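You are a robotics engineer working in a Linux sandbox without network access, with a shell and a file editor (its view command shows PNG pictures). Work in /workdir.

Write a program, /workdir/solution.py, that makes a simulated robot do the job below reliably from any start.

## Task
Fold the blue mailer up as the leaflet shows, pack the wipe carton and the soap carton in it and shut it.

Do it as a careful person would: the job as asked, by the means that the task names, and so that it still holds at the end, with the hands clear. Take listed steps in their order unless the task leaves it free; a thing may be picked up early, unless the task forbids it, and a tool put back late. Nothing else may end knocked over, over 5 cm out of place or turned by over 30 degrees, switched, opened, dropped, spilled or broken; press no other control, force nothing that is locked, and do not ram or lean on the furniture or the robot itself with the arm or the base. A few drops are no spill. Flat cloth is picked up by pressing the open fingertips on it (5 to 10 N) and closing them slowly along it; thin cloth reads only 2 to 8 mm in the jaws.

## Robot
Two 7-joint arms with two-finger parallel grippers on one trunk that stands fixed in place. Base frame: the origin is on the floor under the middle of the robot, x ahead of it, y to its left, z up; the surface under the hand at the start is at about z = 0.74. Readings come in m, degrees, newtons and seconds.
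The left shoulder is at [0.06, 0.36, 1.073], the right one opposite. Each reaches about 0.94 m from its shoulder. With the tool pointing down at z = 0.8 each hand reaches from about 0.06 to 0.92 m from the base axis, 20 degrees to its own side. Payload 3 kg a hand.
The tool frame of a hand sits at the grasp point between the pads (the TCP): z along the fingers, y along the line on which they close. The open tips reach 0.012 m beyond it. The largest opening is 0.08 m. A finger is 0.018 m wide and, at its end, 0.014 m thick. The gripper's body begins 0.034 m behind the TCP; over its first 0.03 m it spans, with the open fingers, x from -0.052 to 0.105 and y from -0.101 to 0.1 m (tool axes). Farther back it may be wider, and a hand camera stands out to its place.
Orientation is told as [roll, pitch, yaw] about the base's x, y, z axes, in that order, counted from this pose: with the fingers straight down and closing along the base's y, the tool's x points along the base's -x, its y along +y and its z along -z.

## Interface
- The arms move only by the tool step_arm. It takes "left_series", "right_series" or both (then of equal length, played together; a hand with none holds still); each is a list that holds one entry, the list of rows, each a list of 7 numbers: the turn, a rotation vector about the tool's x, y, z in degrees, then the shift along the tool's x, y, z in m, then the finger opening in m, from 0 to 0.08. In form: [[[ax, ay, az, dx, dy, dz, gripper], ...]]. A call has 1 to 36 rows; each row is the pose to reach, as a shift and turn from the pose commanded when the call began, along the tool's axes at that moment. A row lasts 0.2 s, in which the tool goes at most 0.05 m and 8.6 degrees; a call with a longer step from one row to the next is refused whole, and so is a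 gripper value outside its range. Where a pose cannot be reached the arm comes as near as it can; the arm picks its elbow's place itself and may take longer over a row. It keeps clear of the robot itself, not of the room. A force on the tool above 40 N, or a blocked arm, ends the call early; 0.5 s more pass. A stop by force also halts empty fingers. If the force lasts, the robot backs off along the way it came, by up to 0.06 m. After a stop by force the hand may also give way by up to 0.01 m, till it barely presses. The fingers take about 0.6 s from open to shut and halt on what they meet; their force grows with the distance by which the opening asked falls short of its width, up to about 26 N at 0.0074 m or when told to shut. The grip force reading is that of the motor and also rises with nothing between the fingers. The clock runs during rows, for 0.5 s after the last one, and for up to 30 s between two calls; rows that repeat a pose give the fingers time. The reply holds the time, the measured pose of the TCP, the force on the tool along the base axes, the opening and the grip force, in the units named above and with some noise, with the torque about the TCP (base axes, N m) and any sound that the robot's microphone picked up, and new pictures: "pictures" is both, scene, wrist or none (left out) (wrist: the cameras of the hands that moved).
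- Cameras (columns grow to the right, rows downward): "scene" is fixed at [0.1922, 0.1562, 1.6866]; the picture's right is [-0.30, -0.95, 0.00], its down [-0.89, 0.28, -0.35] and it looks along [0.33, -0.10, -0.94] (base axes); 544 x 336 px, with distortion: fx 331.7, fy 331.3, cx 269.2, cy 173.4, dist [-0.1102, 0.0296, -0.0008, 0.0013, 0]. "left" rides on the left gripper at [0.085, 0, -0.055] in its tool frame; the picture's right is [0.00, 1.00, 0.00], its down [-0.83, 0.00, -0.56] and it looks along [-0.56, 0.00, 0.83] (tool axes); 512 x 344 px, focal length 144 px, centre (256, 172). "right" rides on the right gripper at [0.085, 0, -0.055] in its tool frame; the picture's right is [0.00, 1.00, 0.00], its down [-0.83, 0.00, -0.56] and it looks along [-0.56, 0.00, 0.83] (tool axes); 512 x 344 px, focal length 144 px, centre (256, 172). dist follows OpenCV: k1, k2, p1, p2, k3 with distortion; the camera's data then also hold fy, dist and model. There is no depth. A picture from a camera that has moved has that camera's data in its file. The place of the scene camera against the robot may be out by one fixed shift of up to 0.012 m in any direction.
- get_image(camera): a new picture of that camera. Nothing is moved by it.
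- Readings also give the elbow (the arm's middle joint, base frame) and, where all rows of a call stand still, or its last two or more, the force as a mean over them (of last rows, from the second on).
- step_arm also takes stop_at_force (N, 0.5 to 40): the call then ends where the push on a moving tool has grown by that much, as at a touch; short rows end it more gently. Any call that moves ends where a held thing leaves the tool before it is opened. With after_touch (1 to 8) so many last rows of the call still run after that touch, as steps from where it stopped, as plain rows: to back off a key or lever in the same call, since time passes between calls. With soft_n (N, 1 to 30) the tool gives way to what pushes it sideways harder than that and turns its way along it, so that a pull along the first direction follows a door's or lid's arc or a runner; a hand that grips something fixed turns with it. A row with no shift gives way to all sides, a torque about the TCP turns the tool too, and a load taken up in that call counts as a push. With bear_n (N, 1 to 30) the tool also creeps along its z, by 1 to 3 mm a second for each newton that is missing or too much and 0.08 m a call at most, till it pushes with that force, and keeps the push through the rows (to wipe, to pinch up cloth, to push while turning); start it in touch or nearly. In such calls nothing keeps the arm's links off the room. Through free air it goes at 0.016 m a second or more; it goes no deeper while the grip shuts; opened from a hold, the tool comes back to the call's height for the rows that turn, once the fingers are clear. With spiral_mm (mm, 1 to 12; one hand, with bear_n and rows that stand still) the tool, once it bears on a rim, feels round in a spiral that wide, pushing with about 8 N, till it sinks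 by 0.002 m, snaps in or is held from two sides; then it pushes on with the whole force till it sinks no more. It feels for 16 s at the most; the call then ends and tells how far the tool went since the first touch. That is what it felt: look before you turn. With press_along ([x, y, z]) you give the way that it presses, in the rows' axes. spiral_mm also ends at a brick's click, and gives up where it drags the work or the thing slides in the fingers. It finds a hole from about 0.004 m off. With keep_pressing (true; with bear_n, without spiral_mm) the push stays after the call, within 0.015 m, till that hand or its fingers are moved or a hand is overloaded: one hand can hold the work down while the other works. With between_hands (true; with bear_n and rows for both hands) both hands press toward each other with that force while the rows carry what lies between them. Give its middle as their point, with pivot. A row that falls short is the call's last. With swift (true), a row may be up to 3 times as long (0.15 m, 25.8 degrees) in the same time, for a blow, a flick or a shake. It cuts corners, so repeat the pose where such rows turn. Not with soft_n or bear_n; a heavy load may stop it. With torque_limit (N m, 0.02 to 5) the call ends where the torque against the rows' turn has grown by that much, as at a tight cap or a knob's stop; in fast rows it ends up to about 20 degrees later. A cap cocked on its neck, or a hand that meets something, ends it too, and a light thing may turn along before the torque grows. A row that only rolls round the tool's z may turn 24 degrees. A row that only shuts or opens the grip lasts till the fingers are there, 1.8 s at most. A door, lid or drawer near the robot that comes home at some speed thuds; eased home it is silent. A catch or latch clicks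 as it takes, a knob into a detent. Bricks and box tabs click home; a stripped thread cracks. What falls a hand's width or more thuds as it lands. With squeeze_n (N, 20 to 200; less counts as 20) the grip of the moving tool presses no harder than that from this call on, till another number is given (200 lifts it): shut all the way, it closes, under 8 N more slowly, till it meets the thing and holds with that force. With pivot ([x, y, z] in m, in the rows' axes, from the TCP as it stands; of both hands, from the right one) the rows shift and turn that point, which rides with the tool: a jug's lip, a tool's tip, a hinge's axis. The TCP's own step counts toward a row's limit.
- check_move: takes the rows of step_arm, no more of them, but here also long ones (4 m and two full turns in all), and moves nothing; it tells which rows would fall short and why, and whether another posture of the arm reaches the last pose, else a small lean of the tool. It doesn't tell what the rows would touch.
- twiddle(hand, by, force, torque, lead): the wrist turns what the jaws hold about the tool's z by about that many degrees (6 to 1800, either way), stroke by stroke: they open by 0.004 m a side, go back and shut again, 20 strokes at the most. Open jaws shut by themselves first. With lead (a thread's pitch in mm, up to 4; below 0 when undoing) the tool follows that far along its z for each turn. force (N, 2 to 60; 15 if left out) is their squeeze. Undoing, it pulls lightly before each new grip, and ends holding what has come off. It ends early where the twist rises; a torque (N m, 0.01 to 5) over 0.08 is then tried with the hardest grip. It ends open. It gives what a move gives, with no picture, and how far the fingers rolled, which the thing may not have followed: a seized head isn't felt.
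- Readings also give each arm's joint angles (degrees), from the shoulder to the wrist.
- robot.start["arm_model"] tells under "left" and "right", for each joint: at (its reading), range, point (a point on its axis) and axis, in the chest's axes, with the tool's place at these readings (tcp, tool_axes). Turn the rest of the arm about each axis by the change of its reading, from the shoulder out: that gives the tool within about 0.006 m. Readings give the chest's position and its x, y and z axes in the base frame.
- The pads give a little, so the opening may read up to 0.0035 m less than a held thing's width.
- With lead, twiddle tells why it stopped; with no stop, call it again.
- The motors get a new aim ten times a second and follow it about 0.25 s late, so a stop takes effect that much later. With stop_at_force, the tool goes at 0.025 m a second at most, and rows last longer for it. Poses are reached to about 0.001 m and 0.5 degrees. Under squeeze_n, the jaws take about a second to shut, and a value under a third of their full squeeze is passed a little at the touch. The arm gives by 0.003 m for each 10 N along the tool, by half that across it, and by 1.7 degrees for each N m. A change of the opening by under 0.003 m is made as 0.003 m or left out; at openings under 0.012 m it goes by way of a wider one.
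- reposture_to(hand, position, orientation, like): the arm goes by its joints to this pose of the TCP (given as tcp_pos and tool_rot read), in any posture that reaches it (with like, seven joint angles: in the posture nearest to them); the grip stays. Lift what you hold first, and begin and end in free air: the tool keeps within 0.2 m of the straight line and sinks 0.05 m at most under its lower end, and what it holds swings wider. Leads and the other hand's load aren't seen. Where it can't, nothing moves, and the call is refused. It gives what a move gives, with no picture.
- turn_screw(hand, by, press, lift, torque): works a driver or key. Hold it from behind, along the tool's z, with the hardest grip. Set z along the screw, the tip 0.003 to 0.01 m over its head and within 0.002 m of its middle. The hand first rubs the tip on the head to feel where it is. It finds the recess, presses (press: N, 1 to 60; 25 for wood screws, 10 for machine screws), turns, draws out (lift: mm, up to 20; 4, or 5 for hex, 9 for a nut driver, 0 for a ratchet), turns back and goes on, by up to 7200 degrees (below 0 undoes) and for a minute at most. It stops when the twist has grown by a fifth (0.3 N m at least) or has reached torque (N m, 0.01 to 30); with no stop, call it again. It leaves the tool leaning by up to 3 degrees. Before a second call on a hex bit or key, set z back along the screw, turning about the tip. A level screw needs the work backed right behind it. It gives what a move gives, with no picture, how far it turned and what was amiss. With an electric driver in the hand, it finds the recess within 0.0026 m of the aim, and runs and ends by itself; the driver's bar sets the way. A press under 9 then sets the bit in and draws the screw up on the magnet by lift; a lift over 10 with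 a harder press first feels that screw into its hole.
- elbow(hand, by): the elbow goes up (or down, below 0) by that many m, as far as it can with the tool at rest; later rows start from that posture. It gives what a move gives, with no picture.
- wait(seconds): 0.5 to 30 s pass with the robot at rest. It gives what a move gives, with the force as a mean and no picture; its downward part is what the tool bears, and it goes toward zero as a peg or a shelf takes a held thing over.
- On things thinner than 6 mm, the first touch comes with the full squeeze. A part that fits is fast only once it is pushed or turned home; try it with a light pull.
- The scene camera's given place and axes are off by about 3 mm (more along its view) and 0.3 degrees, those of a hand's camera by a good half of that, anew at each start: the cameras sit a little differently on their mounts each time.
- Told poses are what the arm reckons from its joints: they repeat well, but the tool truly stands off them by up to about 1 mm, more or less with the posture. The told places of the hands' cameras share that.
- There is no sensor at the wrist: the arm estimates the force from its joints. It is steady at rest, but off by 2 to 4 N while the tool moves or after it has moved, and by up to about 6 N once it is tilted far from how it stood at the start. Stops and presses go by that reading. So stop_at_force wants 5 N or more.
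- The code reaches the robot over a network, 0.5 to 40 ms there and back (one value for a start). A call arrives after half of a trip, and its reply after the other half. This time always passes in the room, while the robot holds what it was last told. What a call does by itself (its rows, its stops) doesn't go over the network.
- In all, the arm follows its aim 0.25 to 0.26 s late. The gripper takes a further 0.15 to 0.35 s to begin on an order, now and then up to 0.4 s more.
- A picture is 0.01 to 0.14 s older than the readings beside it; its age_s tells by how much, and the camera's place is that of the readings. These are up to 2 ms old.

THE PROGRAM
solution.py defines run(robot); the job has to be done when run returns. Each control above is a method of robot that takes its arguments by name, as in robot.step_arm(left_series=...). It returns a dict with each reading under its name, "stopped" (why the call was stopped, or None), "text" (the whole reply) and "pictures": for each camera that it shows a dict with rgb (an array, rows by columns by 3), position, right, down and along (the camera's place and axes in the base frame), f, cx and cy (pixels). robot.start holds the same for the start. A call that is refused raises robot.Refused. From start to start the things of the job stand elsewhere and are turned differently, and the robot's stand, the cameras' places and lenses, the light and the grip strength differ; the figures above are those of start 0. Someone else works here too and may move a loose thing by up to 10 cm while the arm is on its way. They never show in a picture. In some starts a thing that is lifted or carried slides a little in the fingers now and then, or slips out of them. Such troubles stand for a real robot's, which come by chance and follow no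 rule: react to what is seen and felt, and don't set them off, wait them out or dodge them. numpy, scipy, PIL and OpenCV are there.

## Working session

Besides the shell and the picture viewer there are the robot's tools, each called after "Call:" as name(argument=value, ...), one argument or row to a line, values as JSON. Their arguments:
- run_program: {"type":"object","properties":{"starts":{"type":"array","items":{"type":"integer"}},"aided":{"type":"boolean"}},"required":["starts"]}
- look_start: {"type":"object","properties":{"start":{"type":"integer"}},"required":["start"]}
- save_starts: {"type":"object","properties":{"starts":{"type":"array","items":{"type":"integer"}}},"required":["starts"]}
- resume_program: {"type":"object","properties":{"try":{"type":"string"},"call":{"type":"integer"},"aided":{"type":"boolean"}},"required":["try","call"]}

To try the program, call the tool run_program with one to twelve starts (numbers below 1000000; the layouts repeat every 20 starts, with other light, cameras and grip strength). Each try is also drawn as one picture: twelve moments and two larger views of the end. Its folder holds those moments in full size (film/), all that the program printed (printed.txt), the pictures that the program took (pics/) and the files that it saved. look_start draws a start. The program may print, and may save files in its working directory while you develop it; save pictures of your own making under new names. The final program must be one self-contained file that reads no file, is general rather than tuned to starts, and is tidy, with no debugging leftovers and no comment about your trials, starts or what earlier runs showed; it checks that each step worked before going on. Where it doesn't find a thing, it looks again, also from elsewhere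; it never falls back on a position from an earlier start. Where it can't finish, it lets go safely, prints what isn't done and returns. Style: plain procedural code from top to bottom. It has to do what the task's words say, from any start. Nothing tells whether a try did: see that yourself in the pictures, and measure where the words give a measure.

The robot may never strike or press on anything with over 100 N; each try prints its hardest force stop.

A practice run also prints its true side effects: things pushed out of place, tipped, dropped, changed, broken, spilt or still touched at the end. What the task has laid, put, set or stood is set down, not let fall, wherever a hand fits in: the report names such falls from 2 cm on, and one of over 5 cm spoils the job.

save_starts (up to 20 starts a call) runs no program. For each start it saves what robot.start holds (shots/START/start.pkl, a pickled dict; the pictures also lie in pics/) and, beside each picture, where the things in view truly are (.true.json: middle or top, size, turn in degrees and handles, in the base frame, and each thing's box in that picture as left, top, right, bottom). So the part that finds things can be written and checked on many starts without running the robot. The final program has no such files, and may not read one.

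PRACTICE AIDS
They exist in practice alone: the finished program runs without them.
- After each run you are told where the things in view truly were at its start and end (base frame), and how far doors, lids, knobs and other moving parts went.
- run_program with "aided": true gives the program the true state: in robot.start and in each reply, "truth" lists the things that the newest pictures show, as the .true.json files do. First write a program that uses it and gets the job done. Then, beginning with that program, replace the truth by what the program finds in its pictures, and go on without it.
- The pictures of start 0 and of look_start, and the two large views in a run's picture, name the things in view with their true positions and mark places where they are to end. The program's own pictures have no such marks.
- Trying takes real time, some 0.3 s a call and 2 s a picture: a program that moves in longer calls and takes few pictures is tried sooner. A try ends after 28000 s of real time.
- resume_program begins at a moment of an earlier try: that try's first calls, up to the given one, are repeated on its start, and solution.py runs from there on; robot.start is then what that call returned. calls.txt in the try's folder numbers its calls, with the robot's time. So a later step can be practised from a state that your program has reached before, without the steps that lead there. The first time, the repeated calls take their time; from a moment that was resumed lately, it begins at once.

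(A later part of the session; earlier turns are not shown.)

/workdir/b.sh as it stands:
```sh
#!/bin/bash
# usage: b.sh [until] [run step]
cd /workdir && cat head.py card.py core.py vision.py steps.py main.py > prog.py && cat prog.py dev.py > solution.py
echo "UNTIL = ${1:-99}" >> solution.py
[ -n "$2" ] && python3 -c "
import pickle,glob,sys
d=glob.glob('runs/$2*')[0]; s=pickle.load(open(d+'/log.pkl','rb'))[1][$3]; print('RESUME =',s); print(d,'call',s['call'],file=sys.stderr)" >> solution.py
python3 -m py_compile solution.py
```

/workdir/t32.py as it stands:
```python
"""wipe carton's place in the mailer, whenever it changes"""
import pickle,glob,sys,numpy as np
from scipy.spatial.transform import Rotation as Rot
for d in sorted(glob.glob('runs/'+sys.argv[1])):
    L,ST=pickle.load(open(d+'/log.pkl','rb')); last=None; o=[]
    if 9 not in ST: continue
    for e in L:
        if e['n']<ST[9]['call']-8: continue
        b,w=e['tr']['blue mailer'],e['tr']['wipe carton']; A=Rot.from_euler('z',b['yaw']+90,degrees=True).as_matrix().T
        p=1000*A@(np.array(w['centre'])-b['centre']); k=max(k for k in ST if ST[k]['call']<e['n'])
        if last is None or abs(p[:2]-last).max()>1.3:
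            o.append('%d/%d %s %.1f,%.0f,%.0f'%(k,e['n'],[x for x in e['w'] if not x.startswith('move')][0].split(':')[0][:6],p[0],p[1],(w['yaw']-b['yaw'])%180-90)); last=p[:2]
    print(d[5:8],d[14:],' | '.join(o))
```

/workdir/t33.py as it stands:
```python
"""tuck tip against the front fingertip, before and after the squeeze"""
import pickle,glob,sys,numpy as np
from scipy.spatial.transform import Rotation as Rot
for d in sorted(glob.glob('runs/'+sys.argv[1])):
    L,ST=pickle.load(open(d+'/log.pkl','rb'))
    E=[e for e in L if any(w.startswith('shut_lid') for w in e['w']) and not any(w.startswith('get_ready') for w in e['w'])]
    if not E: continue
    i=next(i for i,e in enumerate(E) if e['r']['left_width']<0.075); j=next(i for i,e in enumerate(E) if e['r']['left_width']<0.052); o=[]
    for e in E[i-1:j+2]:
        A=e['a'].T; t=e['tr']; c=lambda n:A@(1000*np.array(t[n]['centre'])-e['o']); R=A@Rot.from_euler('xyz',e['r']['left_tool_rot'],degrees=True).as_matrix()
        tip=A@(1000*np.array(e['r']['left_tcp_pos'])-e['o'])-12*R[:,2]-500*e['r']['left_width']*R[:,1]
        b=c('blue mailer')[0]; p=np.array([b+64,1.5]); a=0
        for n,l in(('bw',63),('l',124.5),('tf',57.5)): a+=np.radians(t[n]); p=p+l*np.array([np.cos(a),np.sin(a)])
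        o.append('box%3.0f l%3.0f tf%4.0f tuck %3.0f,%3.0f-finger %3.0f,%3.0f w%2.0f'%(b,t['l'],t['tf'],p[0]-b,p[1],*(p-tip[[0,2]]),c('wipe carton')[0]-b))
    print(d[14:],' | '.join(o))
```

```bash
cd /workdir && ./b.sh && cp prog.py solution.py && wc -l solution.py && sed -n 1,400p solution.py
```

```text
1133 solution.py
"""Fold the blue mailer, pack the wipe carton and the soap carton in it, and shut it.

Lengths are in mm and angles in degrees. The mailer's frame stands on the table under the middle of its base,
with u toward the lid and v to the left. Steps are written for the left hand; side -1 mirrors them.
Folded card springs back, so each crease is folded well past square and held there for a while.
"""
import re
from itertools import product

import cv2
import numpy as np
from scipy.ndimage import binary_propagation, map_coordinates
from scipy.optimize import least_squares
from scipy.spatial.transform import Rotation as Rot

HANDS = ("left", "right")
CAMERAS = (*HANDS, "scene")
SHOULDERS = {"left": (60, 360, 1073), "right": (60, -360, 1073)}
CARTONS = {"wipe carton": (115, 54, 18), "soap carton": (85, 52, 18)}
DOWN = np.diag([-1.0, 1.0, -1.0])   # the tool's axes with the fingers straight down
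TIP = 12.0                          # the fingertips reach this far beyond the TCP
MIDDLE = (445, 0, 0)                # x, y and heading at which both arms reach the mailer best
LEAD = 8.0                          # a carton is held with its middle this far ahead of the fingers
WOOD = (138, 115, 83)               # pictures are balanced so that the table has this colour
MARGIN = 2.0                        # edge points are taken this many pixels outside the card
S = {}                              # the robot, its last reply, the commanded poses and what is known of the things


class Trouble(Exception):
    """A step cannot go on as planned."""


def turn(axes, degrees):
    return Rot.from_euler(axes, degrees, degrees=True).as_matrix()


def expect(condition, complaint):
    if not condition:
        raise Trouble(complaint)


# ---------------------------------------------------------------- the mailer

# The blank, lying flat: parent, a point of the crease, the way from it into the panel, outline.
PANELS = {
    "base": (None, (0, 0), (1, 0), [(-64, -103), (64, -103), (64, 103), (-64, 103)]),
    "front": ("base", (-64, 0), (-1, 0), [(-126.8, -100), (-64, -100), (-64, 100), (-126.8, 100)]),
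    "back": ("base", (64, 0), (1, 0), [(64, -100), (127, -100), (127, 100), (64, 100)]),
    "lid": ("back", (127, 0), (1, 0), [(127, -93), (251.5, -93), (251.5, 93), (127, 93)]),
    "tuck": ("lid", (251.5, 0), (1, 0), [(251.5, -88), (295, -88), (309, -74), (309, 74), (295, 88), (251.5, 88)]),
}
EAR = [(67, 100), (67, 157), (70, 160), (109, 160), (122.8, 135), (125.2, 100)]
for sign, mark in ((1, "+"), (-1, "-")):
    for name, parent, crease, outline in (
            ("front ear", "front", 100, [(-u, v) for u, v in EAR]),
            ("back ear", "back", 100, EAR),
            ("outer", "base", 103, [(-65, 103), (65, 103), (65, 166.3), (-65, 166.3)]),
            ("top", "outer" + mark, 166.3, [(-61, 166.3), (61, 166.3), (61, 173.1), (-61, 173.1)]),
            ("inner", "top" + mark, 173.1, [(-61.4, 173.1), (61.4, 173.1), (58.3, 235.3), (-58.3, 235.3)]),
            ("wing", "lid", 92, [(128, 92), (139, 116), (159.5, 134), (182.4, 146.2), (226, 146.2), (246.5, 92)])):
        PANELS[name + mark] = (parent, (0, sign * crease), (0, sign), [(u, sign * v) for u, v in outline])


def panel_frames(angles):
    """For each panel, the turn and shift that take its points from the flat blank to the folded one."""
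    frames = {"base": (np.eye(3), np.array([0, 0, 1.5]))}
    for name, (parent, crease, way, _) in list(PANELS.items())[1:]:
        fold = Rot.from_rotvec(np.array([way[1], -way[0], 0]) * np.radians(angles.get(name, 0))).as_matrix()
        axes, shift = frames[parent]
        crease = np.array([*crease, 0.0])
        frames[name] = (axes @ fold, shift + axes @ (crease - fold @ crease))
    return frames


def set_box(x, y, heading):
    S["origin"], S["heading"], S["axes"] = np.array([x, y, S["table"]]), heading, turn("z", heading)


def box_place():
    return np.r_[S["origin"][:2], S["heading"]]


def in_box_frame(x, y):
    return (([x, y, 0] - S["origin"]) @ S["axes"])[:2]


# ---------------------------------------------------------------- moving

def hands_of(side):
    """The hand that works on this side of the mailer, and the one that holds the mailer meanwhile."""
    return HANDS if side > 0 else HANDS[::-1]


def measured(hand):
    """The TCP and the tool's axes as last read."""
    return 1000 * np.array(S["last"][hand + "_tcp_pos"]), turn("xyz", S["last"][hand + "_tool_rot"]) @ DOWN


def opening(hand):
    return 1000 * S["last"][hand + "_width"]


def pose(point, heading=0, lean=0, roll=0, gap=0, at=(0, 0, 0), side=1, step=40):
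    """TCP, tool axes, opening and way per row that put the point `at` of the fingertips on `point` of the mailer's frame.

    At heading 0 the hand's camera is on the robot's side; lean tilts the hand toward its camera."""
    axes = S["axes"] @ turn("ZYX", [side * heading, -lean, side * roll]) @ DOWN
    place = S["origin"] + S["axes"] @ (np.array(point, float) * [1, side, 1])
    return place - axes @ [at[0], side * at[1], TIP - at[2]], axes, gap, step


def route(points, side, gap=0, step=8):
    """Poses from rows of u, v, z, heading, lean and roll."""
    return [pose(p[:3], *p[3:], gap=gap, side=side, step=step) for p in points]


def between(keys):
    """These rows of numbers, filled in so that none changes by more than 4 from one row to the next."""
    return [keys[0]] + [key for start, end in zip(keys, keys[1:])
                        for key in np.linspace(start, end, int(np.abs(np.subtract(start, end)).max() / 4) + 2)[1:]]


def dwell(poses, seconds):
    return poses + poses[-1:] * int(5 * seconds)


def above(where, way=80):
    return where[0] + [0, 0, way], where[1], where[2], 40


def back_off(hand, way=80):
    """The pose reached by drawing the hand straight back from where it is."""
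    place, axes, gap = S[hand]
    return place - way * axes[:, 2], axes, gap, 25


def pushing(hand, where, force):
    """The pose `where`, aimed so far beyond a touch that the arm's give makes this force (in the mailer's axes)."""
    outward = (where[0] - SHOULDERS[hand]) * [1, 1, 0]
    outward /= np.linalg.norm(outward)
    force = S["axes"] @ force
    give = force * [0.43, 0.43, 0.38] + 0.13 * (outward * force[2] + np.array([0, 0, outward @ force]))
    return (where[0] + give, *where[1:])


def attitude(hand, axes):
    """Heading, pitch and roll of a tool, with the heading inside the range of that hand's wrist."""
    angles = Rot.from_matrix(axes @ DOWN).as_euler("ZYX", degrees=True)
    middle = -60 if hand == "left" else 60
    angles[0] = (angles[0] - middle + 180) % 360 + middle - 180
    return angles


def rows_through(hand, poses, start, most=8.3):
    place, angles = start[0], attitude(hand, start[1])
    rows = []
    for goal, axes, gap, step in poses:
        change = attitude(hand, axes) - angles
        samples = Rot.from_euler("ZYX", angles + np.linspace(0, 1, 21)[:, None] * change, degrees=True)
        swing = 20 * np.degrees((samples[:-1].inv() * samples[1:]).magnitude().max())
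        count = int(np.ceil(max(1, np.linalg.norm(goal - place) / step - 1e-6, swing / most)))
        for part in np.arange(1, count + 1) / count:
            rows.append((place + (goal - place) * part, turn("ZYX", angles + change * part) @ DOWN, gap))
        place, angles = goal, angles + change
    return rows


def series(hand, rows):
    place, axes = S[hand][:2]
    return [[np.r_[Rot.from_matrix(axes.T @ a).as_rotvec(degrees=True), axes.T @ (p - place) / 1000, gap / 1000].tolist()
             for p, a, gap in rows]]


def move(paths, jolts=3, slack=20, **options):
    """Take each hand through its poses. After a jolt go on gently; a lasting stop or a pose out of reach is trouble."""
    rows = {hand: rows_through(hand, paths.get(hand, []), S[hand]) or [S[hand]] for hand in HANDS}
    count = max(map(len, rows.values()))
    rows = {hand: r + r[-1:] * (count - len(r)) for hand, r in rows.items()}
    for first in range(0, count, 36):
        orders = {hand + "_series": series(hand, rows[hand][first:first + 36]) for hand in paths}
        reply = S["last"] = S["robot"].step_arm(**orders, **options)
        S["clicks"] += (reply.get("heard") or "").count("click")
        stop = re.search(r"row (\d+)", reply["stopped"] or "")
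        reached = min(first + (int(stop[1]) if stop else 36), count) - 1
        for hand in HANDS:
            S[hand] = rows[hand][reached]
            if reply["stopped"] or hand + " hand out of reach" in reply["text"]:
                S[hand] = (*measured(hand), S[hand][2])
        if reply["stopped"]:
            expect(jolts and not re.search("blocked|other arm", reply["stopped"]), reply["stopped"])
            move({hand: [(*rows[hand][reached], 2)] + [(*row, 15) for row in rows[hand][reached:]] for hand in HANDS}, jolts - 1)
            return
        for hand in HANDS:
            expect(np.linalg.norm(S[hand][0] - rows[hand][reached][0]) < slack, f"the {hand} arm does not get there")


def parked(hand):
    """The pose beside the mailer from which a hand's camera sees it, kept clear of the shoulder."""
    place, *rest = pose((-20, 250, 160), -90, gap=80, side=1 if hand == "left" else -1, step=45)
    place[0] = max(place[0], 400)
    return place, *rest


def park(height=0):
    move({hand: [above(parked(hand), height)] for hand in HANDS}, slack=np.inf)


def get_clear():
    """Let go of whatever the hands hold and take them up and away from the mailer."""
    move({hand: [(*measured(hand), min(opening(hand) + 20, 80), 2)] for hand in HANDS})
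    for hand in HANDS:
        back = back_off(hand, 50)
        move({hand: [back, above(back, max(S["table"] + 290 - back[0][2], 0)), above(parked(hand), 120)]}, slack=np.inf)


# ---------------------------------------------------------------- postures of the arms

def arm(hand, joints):
    """For these joint angles: the TCP, the tool's axes, the Jacobian, and points in elbow, forearm and wrist."""
    model = S["robot"].start["arm_model"][hand]
    axes, shift = np.array(S["last"]["chest axes"]).T, np.array(S["last"]["chest position"])
    points, ways = [], []
    for point, way, change in zip(np.array(model["point"]), np.array(model["axis"]), np.radians(joints - model["at"])):
        points.append(axes @ point + shift)
        ways.append(axes @ way)
        spin = cv2.Rodrigues(way * change)[0]
        axes, shift = axes @ spin, shift + axes @ (point - spin @ point)
    tcp = axes @ model["tcp"] + shift
    jacobian = np.hstack([np.cross(ways, tcp - points), ways]).T
    bulk = [points[3], (points[3] + points[5]) / 2, points[5], points[5] + ways[5] * (-0.08 if hand == "left" else 0.08), points[6]]
    return 1000 * tcp, axes @ np.array(model["tool_axes"]).T, jacobian, 1000 * np.array(bulk)


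def follow(hand, joints, place, axes, rounds=2):
    """The joint angles that the arm takes on as its tool goes to a pose nearby."""
    for _ in range(rounds):
        tcp, tool, jacobian, _ = arm(hand, joints)
        error = np.r_[(place - tcp) / 1000, cv2.Rodrigues(axes @ tool.T)[0].ravel()]
        change = np.degrees(jacobian.T @ np.linalg.solve(jacobian @ jacobian.T + 1e-5 * np.eye(6), error))
        joints = joints + change / max(1, np.abs(change).max() / 30)
    return joints


def rehearse(hand, joints, poses, others):
    """How much room an arm keeps, on its way through these poses, from its limits, its shoulder, the lid and the other arm."""
    low, high = np.array(S["robot"].start["arm_model"][hand]["range"]).T
    rooms, trail = [], []
    lid_axes, lid_shift = panel_frames(S["angles"])["lid"]
    for place, axes, _ in rows_through(hand, [(*p[:3], 90) for p in poses], arm(hand, joints)[:2], 16):
        joints = follow(hand, joints, place, axes)
        bulk = arm(hand, joints)[3]
        lid = np.abs(((bulk[:4] - S["origin"]) @ S["axes"] - lid_shift) @ lid_axes - [200, 0, 10]) - [105, 125, 20]
        rooms.append(min(2 * np.min([joints - low, high - joints]), joints[3] - 30, joints[5] + 13,
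                         (bulk[0, 1] if hand == "left" else -bulk[0, 1]) / 6, (bulk[0, 2] - 1050) / 3,
                         np.linalg.norm((bulk[2:4] - SHOULDERS[hand]) * [1, 1, 0.8], axis=1).min() / 2 - 100,
                         np.linalg.norm(np.maximum(lid, 0), axis=1).min() - 55,
                         np.linalg.norm(bulk[:4, None] - others, axis=2).min(initial=999) / 2 - 60))
        trail.append(bulk)
    return min(rooms) + 0.1 * np.mean(rooms), np.vstack(trail)


def choose_postures(paths):
    """The room that the parked arms can keep on these paths, and the joint angles that each has to take on first."""
    others, rooms, postures = np.zeros((0, 3)), [], {}
    for hand, poses in paths.items():
        rest = parked(hand)
        high = above(rest, 150)
        room, trail = rehearse(hand, np.array(S["last"][hand + "_joint angles"]), poses + [rest], others)
        for swing in range(-45, 76, 15) if room < 22 else ():
            guess = np.array([-70 * np.sign(swing), abs(swing), 90 * np.sign(swing), 140, -swing, 50, swing - 75.0])
            joints = follow(hand, guess, *high[:2], 8)
            result = rehearse(hand, joints, [high, rest] + poses + [rest], others)
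            if result[0] > room + 2:
                postures[hand], (room, trail) = joints, result
        rooms.append(room)
        others = trail
    return min(rooms), postures


def get_ready(paths):
    """Where the way through these poses needs it, swing an arm's elbow round, high above the table."""
    room, postures = choose_postures(paths)
    expect(room > -30, "the arms have no room for it")
    for hand, joints in postures.items():
        high = above(parked(hand), 150)
        move({hand: [high]})
        S["last"] = S["robot"].reposture_to(hand=hand, position=(high[0] / 1000).tolist(), like=joints.tolist(),
                                            orientation=Rot.from_matrix(high[1] @ DOWN).as_euler("xyz", degrees=True).tolist())
        move({hand: [parked(hand)]})


# ---------------------------------------------------------------- seeing

def grown(mask, size):
    """A mask without its specks, made wider."""
    clean = cv2.morphologyEx(np.uint8(mask), cv2.MORPH_OPEN, np.ones((3, 3), np.uint8))
    return cv2.dilate(clean, np.ones((size, size), np.uint8)) > 0


def view_of(camera, picture):
    """A picture with masks of the things' colours, and points along the edges where blue card meets the table's wood."""
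    rgb = cv2.GaussianBlur(np.float32(picture["rgb"]), (0, 0), 0.7) + 4
    if camera in HANDS:
        rgb = rgb[:int(picture["cy"] + 0.72 * picture["f"])]   # the other rows show the gripper's body
    red, green, blue = np.moveaxis(rgb, -1, 0)
    brown = rgb[(red > 1.3 * blue) & (red > 1.05 * green) & (green > 1.1 * blue) & (blue > 0.55 * green)]
    if len(brown) > 500:   # the table's wood tells the light and the colour cast
        rgb *= WOOD / np.median(brown[brown[:, 1] >= np.median(brown[:, 1])], axis=0)
    red, green, blue = np.moveaxis(rgb, -1, 0)
    warm, cool = red / green, blue / green
    card = (blue > 1.55 * red) & (cool > 1.18)
    wood = (red > 1.25 * blue) & (cool < 0.92) & (red > 45)
    pale = grown((warm > 0.8) & (warm < 1.12) & (cool > 0.85) & (cool < 1.25) & (green > 50), 1)
    masks = {"card": card,
             "table": card | (warm > 1.1) & (warm < 1.38) & (cool > 0.56) & (cool < 0.86),
             "wipe carton": binary_propagation(grown(pale & (blue > 130), 1), mask=pale),
             "soap carton": (warm > 1.2) & (cool > 0.93) & (red > 50)}

    box = np.ones((7, 7), np.uint8)
    level = blue - red - (cv2.dilate(blue - red, box) + cv2.erode(blue - red, box)) / 2
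    slope = np.stack(np.gradient(blue - red)[::-1], -1)
    steep = np.linalg.norm(slope, axis=-1)
    found = grown(card, 7) & grown(wood, 7) & (np.abs(level) < 0.5 * steep)
    outward = (level[found] / steep[found] + MARGIN + 0.35) / steep[found]
    edge = np.argwhere(found)[:, ::-1] + 0.5 - outward[:, None] * slope[found]
    return dict(picture, camera=camera, edge=edge[::len(edge) // 400 + 1], masks=masks,
                inland=cv2.distanceTransform(np.uint8(wood), cv2.DIST_L2, 5))


def photo(camera):
    return view_of(camera, S["robot"].get_image(camera=camera)["pictures"][camera])


def project(view, points):
    """The pixels at which a camera, with its mounting error, sees these points of the base frame."""
    error = S["errors"][view["camera"]]
    seen = (points - 1000 * np.array(view["position"])) @ np.array([view["right"], view["down"], view["along"]]).T
    seen = (seen - error[:3]) @ cv2.Rodrigues(np.radians(error[3:] / 10))[0]
    flat = seen[..., :2] / np.maximum(seen[..., 2:], 5)
    square = np.minimum((flat ** 2).sum(-1, keepdims=True), 2)
    k1, k2 = view.get("dist", (0, 0))[:2]
    return flat * (1 + k1 * square + k2 * square ** 2) * [view["f"], view.get("fy", view["f"])] + [view["cx"], view["cy"]]


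def sample(view, image, points):
    """The values that one of a view's images has at these points of the base frame."""
    return map_coordinates(np.float32(image), np.moveaxis(project(view, points)[..., ::-1] - 0.5, -1, 0), float, order=1)


def slabs(place, angles):
    """The corners of every panel in the base frame."""
    axes = turn("z", place[2])
    return [(np.array([(*p, z) for p in PANELS[name][3] for z in (-1.5, 1.5)]) @ fold.T + shift) @ axes.T + [*place[:2], S["table"]]
            for name, (fold, shift) in panel_frames(angles).items()]


def misfit(views, solids):
    """How far each edge point lies outside the outline of these convex solids, in pixels."""
    misses = []
    for view in views:
        distances = []
        for corners in np.split(project(view, np.vstack(solids)), np.cumsum([len(s) for s in solids])[:-1]):
            hull = corners[cv2.convexHull(np.float32(corners), returnPoints=False)[:, 0]]
            normals = (np.roll(hull, -1, 0) - hull)[:, ::-1] * [1, -1]
            normals /= np.linalg.norm(normals, axis=1, keepdims=True) + 1e-9
            distances.append((normals @ view["edge"].T - (normals * hull).sum(1, keepdims=True)).max(0))
        misses.append(np.min(distances, axis=0) - MARGIN)
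    return np.concatenate(misses)


def settle(residuals, guess):
    """The values near a guess that leave the least residuals, stray edge points aside."""
    for scale in (5, 0.8):
        fit = least_squares(lambda x: residuals(guess + 10 * x), np.zeros(len(guess)), loss="cauchy", f_scale=scale, max_nfev=15, ftol=1e-3)
        guess = guess + 10 * fit.x
    return guess


def best_of(residuals, guesses, scale):
    return min(guesses, key=lambda guess: np.log1p((residuals(guess) / scale) ** 2).sum())


def search_mailer(views, turns):
    """Find the mailer anywhere near where it is thought to be."""
    views = [dict(view, edge=view["edge"][::4]) for view in views]

    def residuals(place):
        return misfit(views, slabs(place, S["angles"]))

    shifts = range(-160, 161, 40)
    places = [settle(residuals, best_of(residuals, box_place() + list(product(shifts, shifts, [angle])), 10))
              for angle in turns]
    x, y, heading = best_of(residuals, places, 2)
    set_box(x, y, (heading + 180) % 360 - 180)


def explained(views, place, angles):
    """The share of the edges in these views that a mailer with this place and these angles accounts for."""
    misses = misfit(views, slabs(place, angles))
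    return np.sum(np.abs(misses) < 1.5) / max(len(misses), 200)
```

```bash
cd /workdir && timeout 200 python3 t32.py '077*' 2>&1 | tail -20; timeout 200 python3 t33.py '077*' 2>&1 | tail -20
```

```text
077 309 8/255 carry 2.4,35,1 | 13/388 shut_l 4.6,35,0 | 13/392 shut_l 3.3,36,0 | 13/398 shut_l 2.0,38,1 | 13/422 shut_l 3.7,38,1
077 320 8/253 carry 3.0,33,1 | 13/382 shut_l 4.6,34,1 | 13/390 shut_l 3.4,36,1
077 321 8/249 carry 3.0,33,1 | 13/362 shut_l 4.6,33,0 | 13/370 shut_l 5.0,35,0 | 13/394 shut_l 3.6,35,0 | 13/402 shut_l 4.6,37,0
077 326 8/241 carry 3.2,35,1 | 11/329 bend_w 5.0,35,0 | 13/372 shut_l 4.0,37,0 | 13/410 shut_l 4.0,39,0
077 330 8/293 carry 3.4,33,1 | 13/403 shut_l 2.0,34,1 | 13/409 shut_l 0.4,36,1
077 335 8/233 carry 3.6,33,1 | 13/350 shut_l 3.8,35,0 | 13/386 shut_l 4.9,37,1
077 339 8/237 carry 4.4,34,0 | 13/339 shut_l 3.0,34,0 | 13/343 shut_l 1.4,36,0
077 347 8/243 carry 3.6,35,1 | 13/355 shut_l 5.6,36,0 | 13/357 shut_l 3.0,37,1 | 13/359 shut_l 4.6,37,0
309 box-12 l 50 tf  91 tuck -70, 96-finger  -0,-11 w 3 | box-17 l 48 tf 110 tuck -53, 91-finger  -3,-16 w 2 | box-18 l 49 tf 134 tuck -28, 87-finger   3,-12 w 3 | box-15 l 60 tf 131 tuck -34, 69-finger   4,-11 w 2
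320 box-15 l 50 tf  90 tuck -70, 97-finger  -3,-11 w 4 | box-20 l 48 tf 113 tuck -49, 91-finger  -4,-17 w 4 | box-20 l 49 tf 135 tuck -28, 87-finger   2,-13 w 5 | box-16 l 61 tf 132 tuck -33, 68-finger   4,-12 w 5
321 box -7 l 54 tf  91 tuck -71, 89-finger   5,-18 w 4 | box-13 l 51 tf 102 tuck -60, 89-finger  -6,-18 w 4 | box-16 l 51 tf 133 tuck -30, 84-finger   3,-16 w 5 | box-16 l 60 tf 131 tuck -34, 68-finger   4,-12 w 5
326 box-14 l 49 tf  91 tuck -69,100-finger  -2, -7 w 4 | box-19 l 47 tf 112 tuck -50, 93-finger  -3,-15 w 4 | box-19 l 48 tf 135 tuck -27, 88-finger   3,-12 w 4 | box-16 l 60 tf 131 tuck -34, 69-finger   4,-11 w 4
330 box-23 l 43 tf 100 tuck -58,107-finger   1, -1 w 2 | box-25 l 43 tf 118 tuck -42, 98-finger  -0, -9 w 1 | box-19 l 48 tf 135 tuck -27, 88-finger   3,-12 w 1 | box-16 l 60 tf 131 tuck -35, 69-finger   4,-11 w 1
335 box-10 l 51 tf  91 tuck -71, 94-finger   1,-14 w 3 | box-17 l 48 tf 110 tuck -53, 91-finger  -3,-16 w 3 | box-19 l 48 tf 135 tuck -27, 88-finger   3,-12 w 4 | box-15 l 60 tf 131 tuck -34, 69-finger   5,-11 w 3
339 box-23 l 44 tf 101 tuck -57,106-finger   1, -2 w 2 | box-24 l 43 tf 116 tuck -43, 99-finger  -1, -9 w 2 | box-18 l 48 tf 134 tuck -28, 88-finger   3,-12 w 1 | box-15 l 60 tf 131 tuck -34, 69-finger   5,-11 w 1
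347 box-10 l 52 tf  90 tuck -71, 93-finger   1,-14 w 3 | box-17 l 49 tf 109 tuck -54, 91-finger  -4,-16 w 4 | box-20 l 49 tf 135 tuck -28, 87-finger   2,-12 w 5 | box-15 l 60 tf 131 tuck -34, 68-finger   5,-12 w 3
```

```bash
cd /workdir && sed -n 400,780p solution.py
```

```text
    return np.sum(np.abs(misses) < 1.5) / max(len(misses), 200)


def fit_mailer(views, likely, unsure=()):
    """The mailer's place and the angles of its creases that fit these views, and the share of edges that they explain."""
    names = list(dict.fromkeys([*unsure, *likely]))
    expected = np.array([likely.get(name, 0) for name in names], float)
    spread = np.array([120 if name in unsure else 20 for name in names])

    def residuals(values):
        solids = slabs(values[:3], dict(zip(names, values[3:])))
        on_wood = [np.maximum(sample(view, view["inland"], np.vstack(solids)) - 2.5, 0) for view in views]
        return np.concatenate([misfit(views, solids), *on_wood * 3, np.repeat((values[3:] - expected) / spread, 16)])

    values = settle(residuals, np.r_[box_place(), expected])
    for k in range(3, 3 + len(unsure)):
        values = best_of(residuals, [np.r_[values[:k], angle, values[k + 1:]] for angle in (values[k], *range(0, 100, 8))], 2)
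    values = settle(residuals, values)
    angles = dict(zip(names, values[3:]))
    return values[:3], angles, explained(views, values[:3], angles)


def calibrate(views):
    """Work out how the cameras sit on their mounts from views of the flat blank, and place the blank exactly."""
    spread = np.repeat([4, 4, 4, 4, 25, 8], 3)

    def residuals(values):
        S["errors"] = dict(zip(CAMERAS, values[3:].reshape(3, 6)))
        return np.r_[misfit(views, slabs(values[:3], {})), np.repeat(values[3:] / spread, 9)]

    values = settle(residuals, np.r_[box_place(), np.zeros(18)])
    S["errors"] = dict(zip(CAMERAS, values[3:].reshape(3, 6)))
    set_box(*values[:3])


def spot_carton(name, views):
    """The middle and the heading of a carton that lies on the table, or None if no view shows it whole."""
    *size, height = CARTONS[name]
    ticks = np.arange(-480, 480, 1.5)
    grid = np.stack(np.meshgrid(ticks, ticks, [height]), -1)[:, :, 0] + S["origin"]
    best, least = None, np.inf
    for view in views:
        top = grown(sample(view, view["masks"][name], grid) > 0.5, 1)
        for outline in cv2.findContours(np.uint8(top), cv2.RETR_EXTERNAL, cv2.CHAIN_APPROX_SIMPLE)[0]:
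            outline = np.float32(grid[outline[:, 0, 1], outline[:, 0, 0], :2])
            middle, sides, heading = cv2.minAreaRect(outline)
            if sides[0] < sides[1]:
                sides, heading = sides[::-1], heading + 90
            excess = np.subtract(sides, size)
            if excess.min() < -9 or excess.max() > 25 or cv2.contourArea(cv2.convexHull(outline)) < 0.85 * np.prod(sides):
                continue
            axes, middle = turn("z", heading), np.array([*middle, S["table"]])
            to_camera = (1000 * np.array(view["position"]) - middle) @ axes
            ring = [(a * (sides[0] / 2 + 22), b * (sides[1] / 2 + 22), height) for a, b in product((-1, 0, 1), repeat=2) if a or b]
            doubt = np.abs(excess).sum() + np.linalg.norm(to_camera) / 30
            if doubt < least and sample(view, view["masks"]["table"], middle + np.array(ring) @ axes.T).mean() > 0.35:
                flank = np.clip(excess + 1, 0, height * np.abs(to_camera[:2]) / to_camera[2]) * np.sign(to_camera[:2])
                best, least = np.r_[middle[:2] - axes[:2, :2] @ flank / 2, heading], doubt
    return best


def spot_again(name, spot, view):
    """Where a close view shows a carton. If its outline runs into something behind it, it has to cover its known place."""
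    found = spot_carton(name, [view])
    if found is not None:
        return found
    length, width, height = CARTONS[name]
    rim = np.array([(a * (length / 2 - 10), b * (width / 2 - 5), height) for a, b in product((-1, 0, 1), (-1, 1))])
    covered = sample(view, view["masks"][name], rim @ turn("z", spot[2]).T + [*spot[:2], S["table"]])
    expect(covered.min() > 0.3, f"the {name} is no longer where it was")
    return spot


def slid_by(name, hand):
    """How far a held carton sits ahead of its place in the hand, judged by the end that faces the hand's camera."""
    view, (place, axes) = photo(hand), measured(hand)
    shifts = np.arange(-25, 25, 0.5)
    strip = np.stack(np.meshgrid(CARTONS[name][0] / 2 - LEAD - shifts, range(-22, 23, 4), [TIP + 6]), -1)[:, :, 0]
    return shifts[np.argmax(sample(view, view["masks"][name], place + strip @ axes.T).mean(axis=0) > 0.5)]


def on_table(points):
    """Which of these points of the base frame were seen to lie on the bare table or on the mailer."""
    return np.max([sample(view, view["masks"]["table"], points) for view in S["table views"]], axis=0) > 0.5


def is_packed(name, views):
    """Whether a carton's colour shows on the floor of the mailer."""
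    floor = np.array(list(product(range(-40, 41, 4), range(-72, 73, 4), [21]))) @ S["axes"].T + S["origin"]
    return sum(sample(view, view["masks"][name], floor).mean() > 0.07 for view in views) >= 2


def is_shut(views):
    """Whether the hands' cameras see no card above the top of the far side wall."""
    air = np.array([(u, -105, 90) for u in range(-55, -14, 5)])
    return all(sample(view, view["masks"]["card"], air * [1, side, 1] @ S["axes"].T + S["origin"]).mean() < 0.6
               for hand, side in zip(HANDS, (1, -1)) for view in views if view["camera"] == hand)


def room_from_cartons(points):
    """The least distance along the table from these points to a carton."""
    return min([np.linalg.norm(np.maximum(np.abs((points - [x, y, 0]) @ turn("z", heading)) - np.divide(CARTONS[name], 2), 0)[:, :2], axis=1).min()
                for name, (x, y, heading) in S["cartons"].items()], default=999)


def judge_folds(views, hoped):
    """The fit with the hoped-for angles, unless other angles of those creases explain the views clearly better."""
    fits = [fit_mailer(views, S["angles"] | hoped)]
    for guess in (hoped, {name: 0.55 * angle for name, angle in hoped.items()}, {}) if hoped else ():
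        fits.append(fit_mailer(views, S["angles"] | guess, [name for name in hoped if hoped[name]]))
    return next(fit for fit in fits if fit[2] > max(other[2] for other in fits) - 0.03)


def look(hoped=None):
    """Find the mailer and the cartons, from higher up if need be. `hoped` holds angles that a step was to leave."""
    hoped, known = hoped or {}, box_place()
    first = 160 if hoped.get("tuck") or hoped.get("lid") else 0   # from lower down these are out of view
    for height in (first, 100, 180):
        park(height)
        S["views"] = views = [photo(camera) for camera in CAMERAS]
        if height != first:
            search_mailer(views, range(-45, 46, 15) if S["angles"] else range(-180, 180, 15))
        if not S["angles"] and not hoped:
            calibrate(views)
        place, S["seen"], share = judge_folds(views, hoped)
        set_box(*place if share > 0.4 else known)
        if share > 0.6:
            break
    expect(share > 0.6, "the mailer cannot be made out in the pictures")
    if height:
        park()
        views += [photo(hand) for hand in HANDS]
        place, S["seen"], _ = fit_mailer(views, S["seen"])
        set_box(*place)
    S["cartons"] = {name: spot for name in CARTONS if (spot := spot_carton(name, views)) is not None}


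def check_place(hand):
    """Make sure, with this hand's camera and the fixed one, that nobody has moved the mailer."""
    views = [photo(hand), photo("scene")]
    (x, y, heading), _, share = fit_mailer(views, S["seen"])
    near = share > 0.35 and np.hypot(*in_box_frame(x, y)) < 6 and abs(heading - S["heading"]) < 3.5
    expect(near or explained(views, box_place(), S["seen"]) > max(share, 0.55), "the mailer has moved")


# ---------------------------------------------------------------- handling card

def corner(across, along, height, gap):
    """A point on one of the four outer edges of the pair of fingers, `height` back from their tips."""
    return across * (8.8 + 0.05 * height), along * (gap / 2 + 14 + 0.34 * height), height


def sweep(plan, first, last, side=1, step=6):
    """Poses that keep a finger against the outside of a panel, from one stage of a plan to another.

    A row of the plan's keys holds the stage, the creases' angles, the touched point of the blank, its height on the
    finger, and the hand's heading, lean and roll. If the plan names no corner of the fingers, the nearest one touches."""
    keys = np.array(plan["keys"], float)
    poses = []
    for stage in np.linspace(first, last, int(abs(last - first) / 4) + 2):
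        *angles, u, v, height, heading, lean, roll = [np.interp(stage, keys[:, 0], k) for k in keys.T[1:]]
        axes, shift = panel_frames(dict(zip(plan["creases"], angles)))[plan["creases"][-1]]
        if "corner" in plan:
            at, off = corner(*plan["corner"], height, plan["gap"]), 0
        else:
            at, off = (0, 0, 0), np.abs(axes[:, 2] @ turn("ZYX", [heading, -lean, roll])) @ corner(1, 1, 0, plan["gap"])
        poses.append(pose(axes @ [u, v, -1.5 - off] + shift, heading, lean, roll, plan["gap"], at, side, step))
    return poses


def gripping(angles, point, way, gap, side, back=0, camera=-90):
    """The pose with this point of the tuck flap between the fingers, which point `way` on the flat blank."""
    axes, shift = panel_frames(angles)["tuck"]
    tool = axes @ turn("ZYZ", [way, 90, camera])
    heading, pitch, roll = Rot.from_matrix(tool @ DOWN).as_euler("ZYX", degrees=True)
    return pose(axes @ [*point, 0] + shift - back * tool[:, 2], heading, -pitch, roll, gap, side=side, step=22)


def feel_height(hand, touching):
    """Whether a surface is felt a little past a pose that should just touch it. If so, correct the height of the mailer's frame."""
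    move({hand: [touching, (touching[0] - [0, 0, 2.2], *touching[1:3], 0.55)]})
    error = measured(hand)[0][2] - touching[0][2]
    expect(error < 2.6, "something is under the fingers")
    if error > -1.8:
        S["origin"] = S["origin"] + [0, 0, error]
    return error > -1.8


def pressing(side, spot, height=3.0, step=0.7):
    """The holding hand's pose with its fingertips on a spot (u, v, heading, lean, gap) of flat card."""
    u, v, heading, lean, gap = spot
    return pose((u, v, height), heading, lean, 0, gap, (8.8, 0, 0), -side, step)


def press_down(side, spot, force):
    worker, holder = hands_of(side)
    move({holder: [pressing(side, spot, 100, 40)]})
    check_place(worker)
    move({holder: [pressing(side, spot, 16, 30), pressing(side, spot, 5, 3)]}, jolts=0)
    expect(feel_height(holder, pressing(side, spot)), "the card is not under the fingers")
    move({holder: [pushing(holder, pressing(side, spot), f) for f in ((0, 0, 0.6 * force[2]), force)]})
    check_place(worker)


def let_go(side, spot):
    worker, holder = hands_of(side)
    move({worker: [back_off(worker)], holder: [pressing(side, spot, step=2), pressing(side, spot, 110, 30)]})


def flap_paths(plan, spot, side, stage):
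    """The ways of both hands while one raises a flap and the other presses on a spot."""
    poses, held = sweep(plan, plan["keys"][0][0], stage, side), pressing(side, spot)
    worker, holder = hands_of(side)
    return {worker: [*route(plan["way_in"], side), above(poses[0]), *poses[::3], above(poses[len(poses) // 2])],
            holder: [above(held), held, above(held)]}


def edge_push(plan, side):
    """The heading of a hand that stands square to a plan's edge, and the force with which it pushes on that edge."""
    face = plan["corner"][0]
    heading = plan["keys"][0][-3] + face * np.degrees(2.6 / (plan["gap"] + 28))
    return heading, -face * plan["push"] * turn("z", side * heading)[:, 0]


def raise_flap(plan, side, stage):
    """Get a finger behind the edge of a flap that lies on the table, and raise the flap to a stage of its plan.

    One corner of the fingertips lifts the edge by friction while the other stays down; then that one takes over."""
    hand = hands_of(side)[0]
    first, *_, u, v, _, start, _, roll = plan["keys"][0]
    face, gap, span = plan["corner"][0], plan["gap"], plan["gap"] + 28
    square, force = edge_push(plan, side)
    across, along = turn("z", square).T[:2]

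    def at(out, z, tilt=-1.0, step=1.0):
        point = np.array([u, v, z]) + span * along + face * out * across
        return pose(point, 2 * square - start, 2 * face, tilt, gap, corner(face, 1, 0, gap), side, step)

    move({hand: route(plan["way_in"], side, gap, 40) + [at(8, 90, step=40), at(8, 20, step=30), at(8, 2.5, step=4)]}, jolts=0)
    feel_height(hand, at(8, 0, step=0.6))   # there is nothing to feel where the edge overhangs the table
    move({hand: [at(8, 1), at(6, 0.4), at(2, 0.4)]})
    inward = S["axes"] @ force / plan["push"]
    for out in np.arange(0.5, -9, -1.5):
        move({hand: [at(out, 0.4, step=0.75)]})
        lag = (S[hand][0] - measured(hand)[0]) @ inward
        if lag > 1.7:
            break
    expect(lag > 1.7, "the flap's edge is not where it was seen")
    S["origin"] = S["origin"] - (out + lag) * inward

    move({hand: [pushing(hand, at(0, 0.4, step=0.6), force)]})
    move({hand: [pushing(hand, at(0, 0.8 + span * np.sin(np.radians(roll)), roll, 0.8), force + [0, 0, 1.5])]})
    move({hand: [pushing(hand, sweep(plan, first, first, side, 0.5)[0], force)]})
    poses = sweep(plan, first, 40, side)
    fading = np.interp(np.linspace(0, 1, len(poses)), [0.4, 1], [1, 0.3])
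    move({hand: [pushing(hand, p, force * f) for p, f in zip(poses, fading)] + sweep(plan, 40, stage, side)})


def slide_mailer(x, y, heading):
    """Slide the mailer by its front wall to this place on the table. The hand leans, so that the wall's edge cannot catch in its pads."""
    side = 1 if S["heading"] + S["origin"][1] / 5 > 0 else -1
    (hand, idle), slant = hands_of(side), np.clip(90 - S["seen"]["front"], 0, 15)

    def at(z, gap, step):
        return pose((-64 - z * np.radians(slant), 35, z), -90, 10, slant, gap, side=side, step=step)

    here = box_place()
    set_box(x, y, heading)
    there = at(40, 0, 10)
    set_box(*here)
    get_ready({hand: [at(110, 50, 40), at(40, 0, 20), there]})
    move({hand: [at(110, 50, 40)]})
    check_place(idle)
    move({hand: [at(40, 50, 20)], idle: [above(parked(idle), 110)]}, jolts=0)
    move({hand: [at(40, 0, 20)]})
    expect(1 < opening(hand) < 6, "the front wall is not between the fingers")
    set_box(x, y, heading)
    move({hand: [there], idle: [above(parked(idle), 110)]})
    move({hand: [at(40, 50, 20)]})
    move({hand: [at(110, 50, 30)]})
    look()


def centre_mailer():
    """Slide the mailer to where both arms reach it well, as far as the table and the cartons leave room."""
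    here = box_place()
    reach = 110 if "outer+" in S["angles"] else 240
    card = np.array(list(product((-66, 0, 66), np.linspace(-reach, reach, 17), [0])))
    fingers = np.array([*product((-40, 0, 40), (-reach - 18, reach + 18), [0]), (-90, -100, 0), (-90, 100, 0)])

    def placed(points, place):
        return points @ turn("z", place[2]).T + [*place[:2], S["table"]]

    def cost(place):
        on_way = np.vstack([placed(card, p) for p in np.linspace(here, place, 6)[1:]])
        return (np.sum(((place - MIDDLE) / [25, 35, 5]) ** 2) + 6 * np.sum(~on_table(placed(fingers, place)))
                + max(15 - room_from_cartons(np.vstack([on_way, placed(fingers, place)])), 0))

    goal = min(np.array(list(product(range(395, 520, 10), range(-60, 91, 15), range(-12, 13, 4))), float), key=cost)
    if cost(here) > cost(goal) + 0.7:
        slide_mailer(*goal)


# ---------------------------------------------------------------- front and back wall

BACK_WALL = dict(creases=["back", "lid", "wing+"], corner=(1, -1), gap=0, push=6, way_in=[], keys=[
    (2, 1.8, 0, 0, 241.2, 107, 4.5, 15, 0, 15),
    (10, 7, 4, 0, 241.2, 107, 4.5, 10, -5, 6),
    (25, 20, 9, 0, 241.2, 107, 5, -15, 0, -8),
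    (45, 40, 10, 3, 237, 119, 10, -60, 22, -10),
    (65, 60, 10, 4, 234, 127, 18, -80, 35, -5),
    (105, 100, 10, 4, 234, 127, 18, -80, 35, 0)])
FRONT_CREASE = dict(creases=["front"], corner=(1, -1), gap=30, keys=[
    (12, 12, -126.8, 29, 9, -180, 0, 0),
    (90, 90, -126.8, 29, 13, -180, 0, 0),
    (90.1, 90.1, -114, 29, 0, -180, 0, 0),
    (160, 160, -114, 29, 0, -180, 0, 0)])
BACK_CREASE = dict(creases=["back", "lid", "tuck"], corner=(1, -1), gap=30, keys=[
    (20, 20, 0, 0, 315, -29, 22, 0, 0, 0),
    (45, 45, 0, 0, 309, -29, 22, 0, 0, 0),
    (82, 82, 9, 2, 309, -29, 22, 0, 0, 0),
    (82.1, 82.1, 9, 2, 287, -29, 0, 0, 0, 0),
    (150, 150, 11, 2, 287, -29, 0, 0, 5, 0)])


def raise_front_wall():
    """Lift the front wall off the table, at the end that lies farther from the table's edge.

    Either hand can do it with either face of its fingers; the way that leaves the arms most room comes first."""
    ways = []
    for face, side in product((1, -1), repeat=2):
        v = 50 * side * (1 if S["heading"] < 0 else -1)
        keys = [(angle, angle, -126.8, v + 29 * face, 5.5, -90 - face * (90 + skew), -face * lean, roll) for angle, skew, lean, roll in (
            (6, 2.6, 0, 6.4), (14, 2.6, 9, 3), (30, 1, 9, 0), (45, 0, 0, 0), (62, 0, 0, 0))]
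        plan = dict(creases=["front"], corner=(face, -1), gap=30, push=9.5, way_in=[(-143, 50, 90, -90 - 90 * face)], keys=keys)
        ways.append((plan, (50, -v, -180, 21, 60), side))
    plan, spot, side = sorted(ways, key=lambda way: -choose_postures(flap_paths(*way, 58))[0])[S["failures"] // 2]
    get_ready(flap_paths(plan, spot, side, 58))
    press_down(side, spot, -0.5 * edge_push(plan, side)[1] - [0, 0, 23])
    raise_flap(plan, side, 58)
    worker = hands_of(side)[0]
    move({worker: dwell(sweep(plan, 58, 58, side), 2.5) + [(S[worker][0] - S["axes"] @ [28, 0, 15], *S[worker][1:], 5)]})
    let_go(side, spot)


def crease(plan, name, side, most, way_in):
    """Fold a raised wall far over, so that it stays standing."""
    worker, holder = hands_of(side)
    spot, first = (0, 205, -90, 8, 75), max(S["seen"][name] - 9, plan["keys"][0][0])
    place, *rest = sweep(plan, first, first, side, 25)[0]
    start = (place + S["axes"][:, 0] * 6 * PANELS[name][2][0], *rest)
    way_in = way_in + [above(start, 70), start]
    get_ready({worker: way_in + sweep(plan, first, most, side)[::3], holder: [pressing(side, spot)]})
    press_down(side, spot, (0, 0, -21))
    move({worker: way_in + dwell(sweep(plan, first, most, side, 18), 5) + sweep(plan, most, 64, side, 18)})
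    let_go(side, spot)


def crease_front_wall():
    crease(FRONT_CREASE, "front", 1 if S["heading"] > 0 else -1, 149, [])


def raise_back_wall():
    """Lift the back wall with the lid, by the edge of a wing that no carton lies against."""
    spot = (-35, 0, 0, 3, 75)

    def room(side):
        fingers = sweep(BACK_WALL, 2, 2, side)[0][0]
        return min(choose_postures(flap_paths(BACK_WALL, spot, side, 96))[0], 3 * (room_from_cartons(fingers[None]) - 36))

    side = sorted((-1, 1), key=room, reverse=True)[S["failures"] // 3]
    get_ready(flap_paths(BACK_WALL, spot, side, 96))
    press_down(side, spot, -0.5 * edge_push(BACK_WALL, side)[1] - [0, 0, 23])
    raise_flap(BACK_WALL, side, 96)
    move({hands_of(side)[0]: dwell(sweep(BACK_WALL, 96, 96, side), 3.5) + sweep(BACK_WALL, 96, 45, side, 14)})
    let_go(side, spot)


def crease_back_wall():
    centre_mailer()
    side = 1 if S["origin"][1] + 4 * S["heading"] > 20 else -1
```

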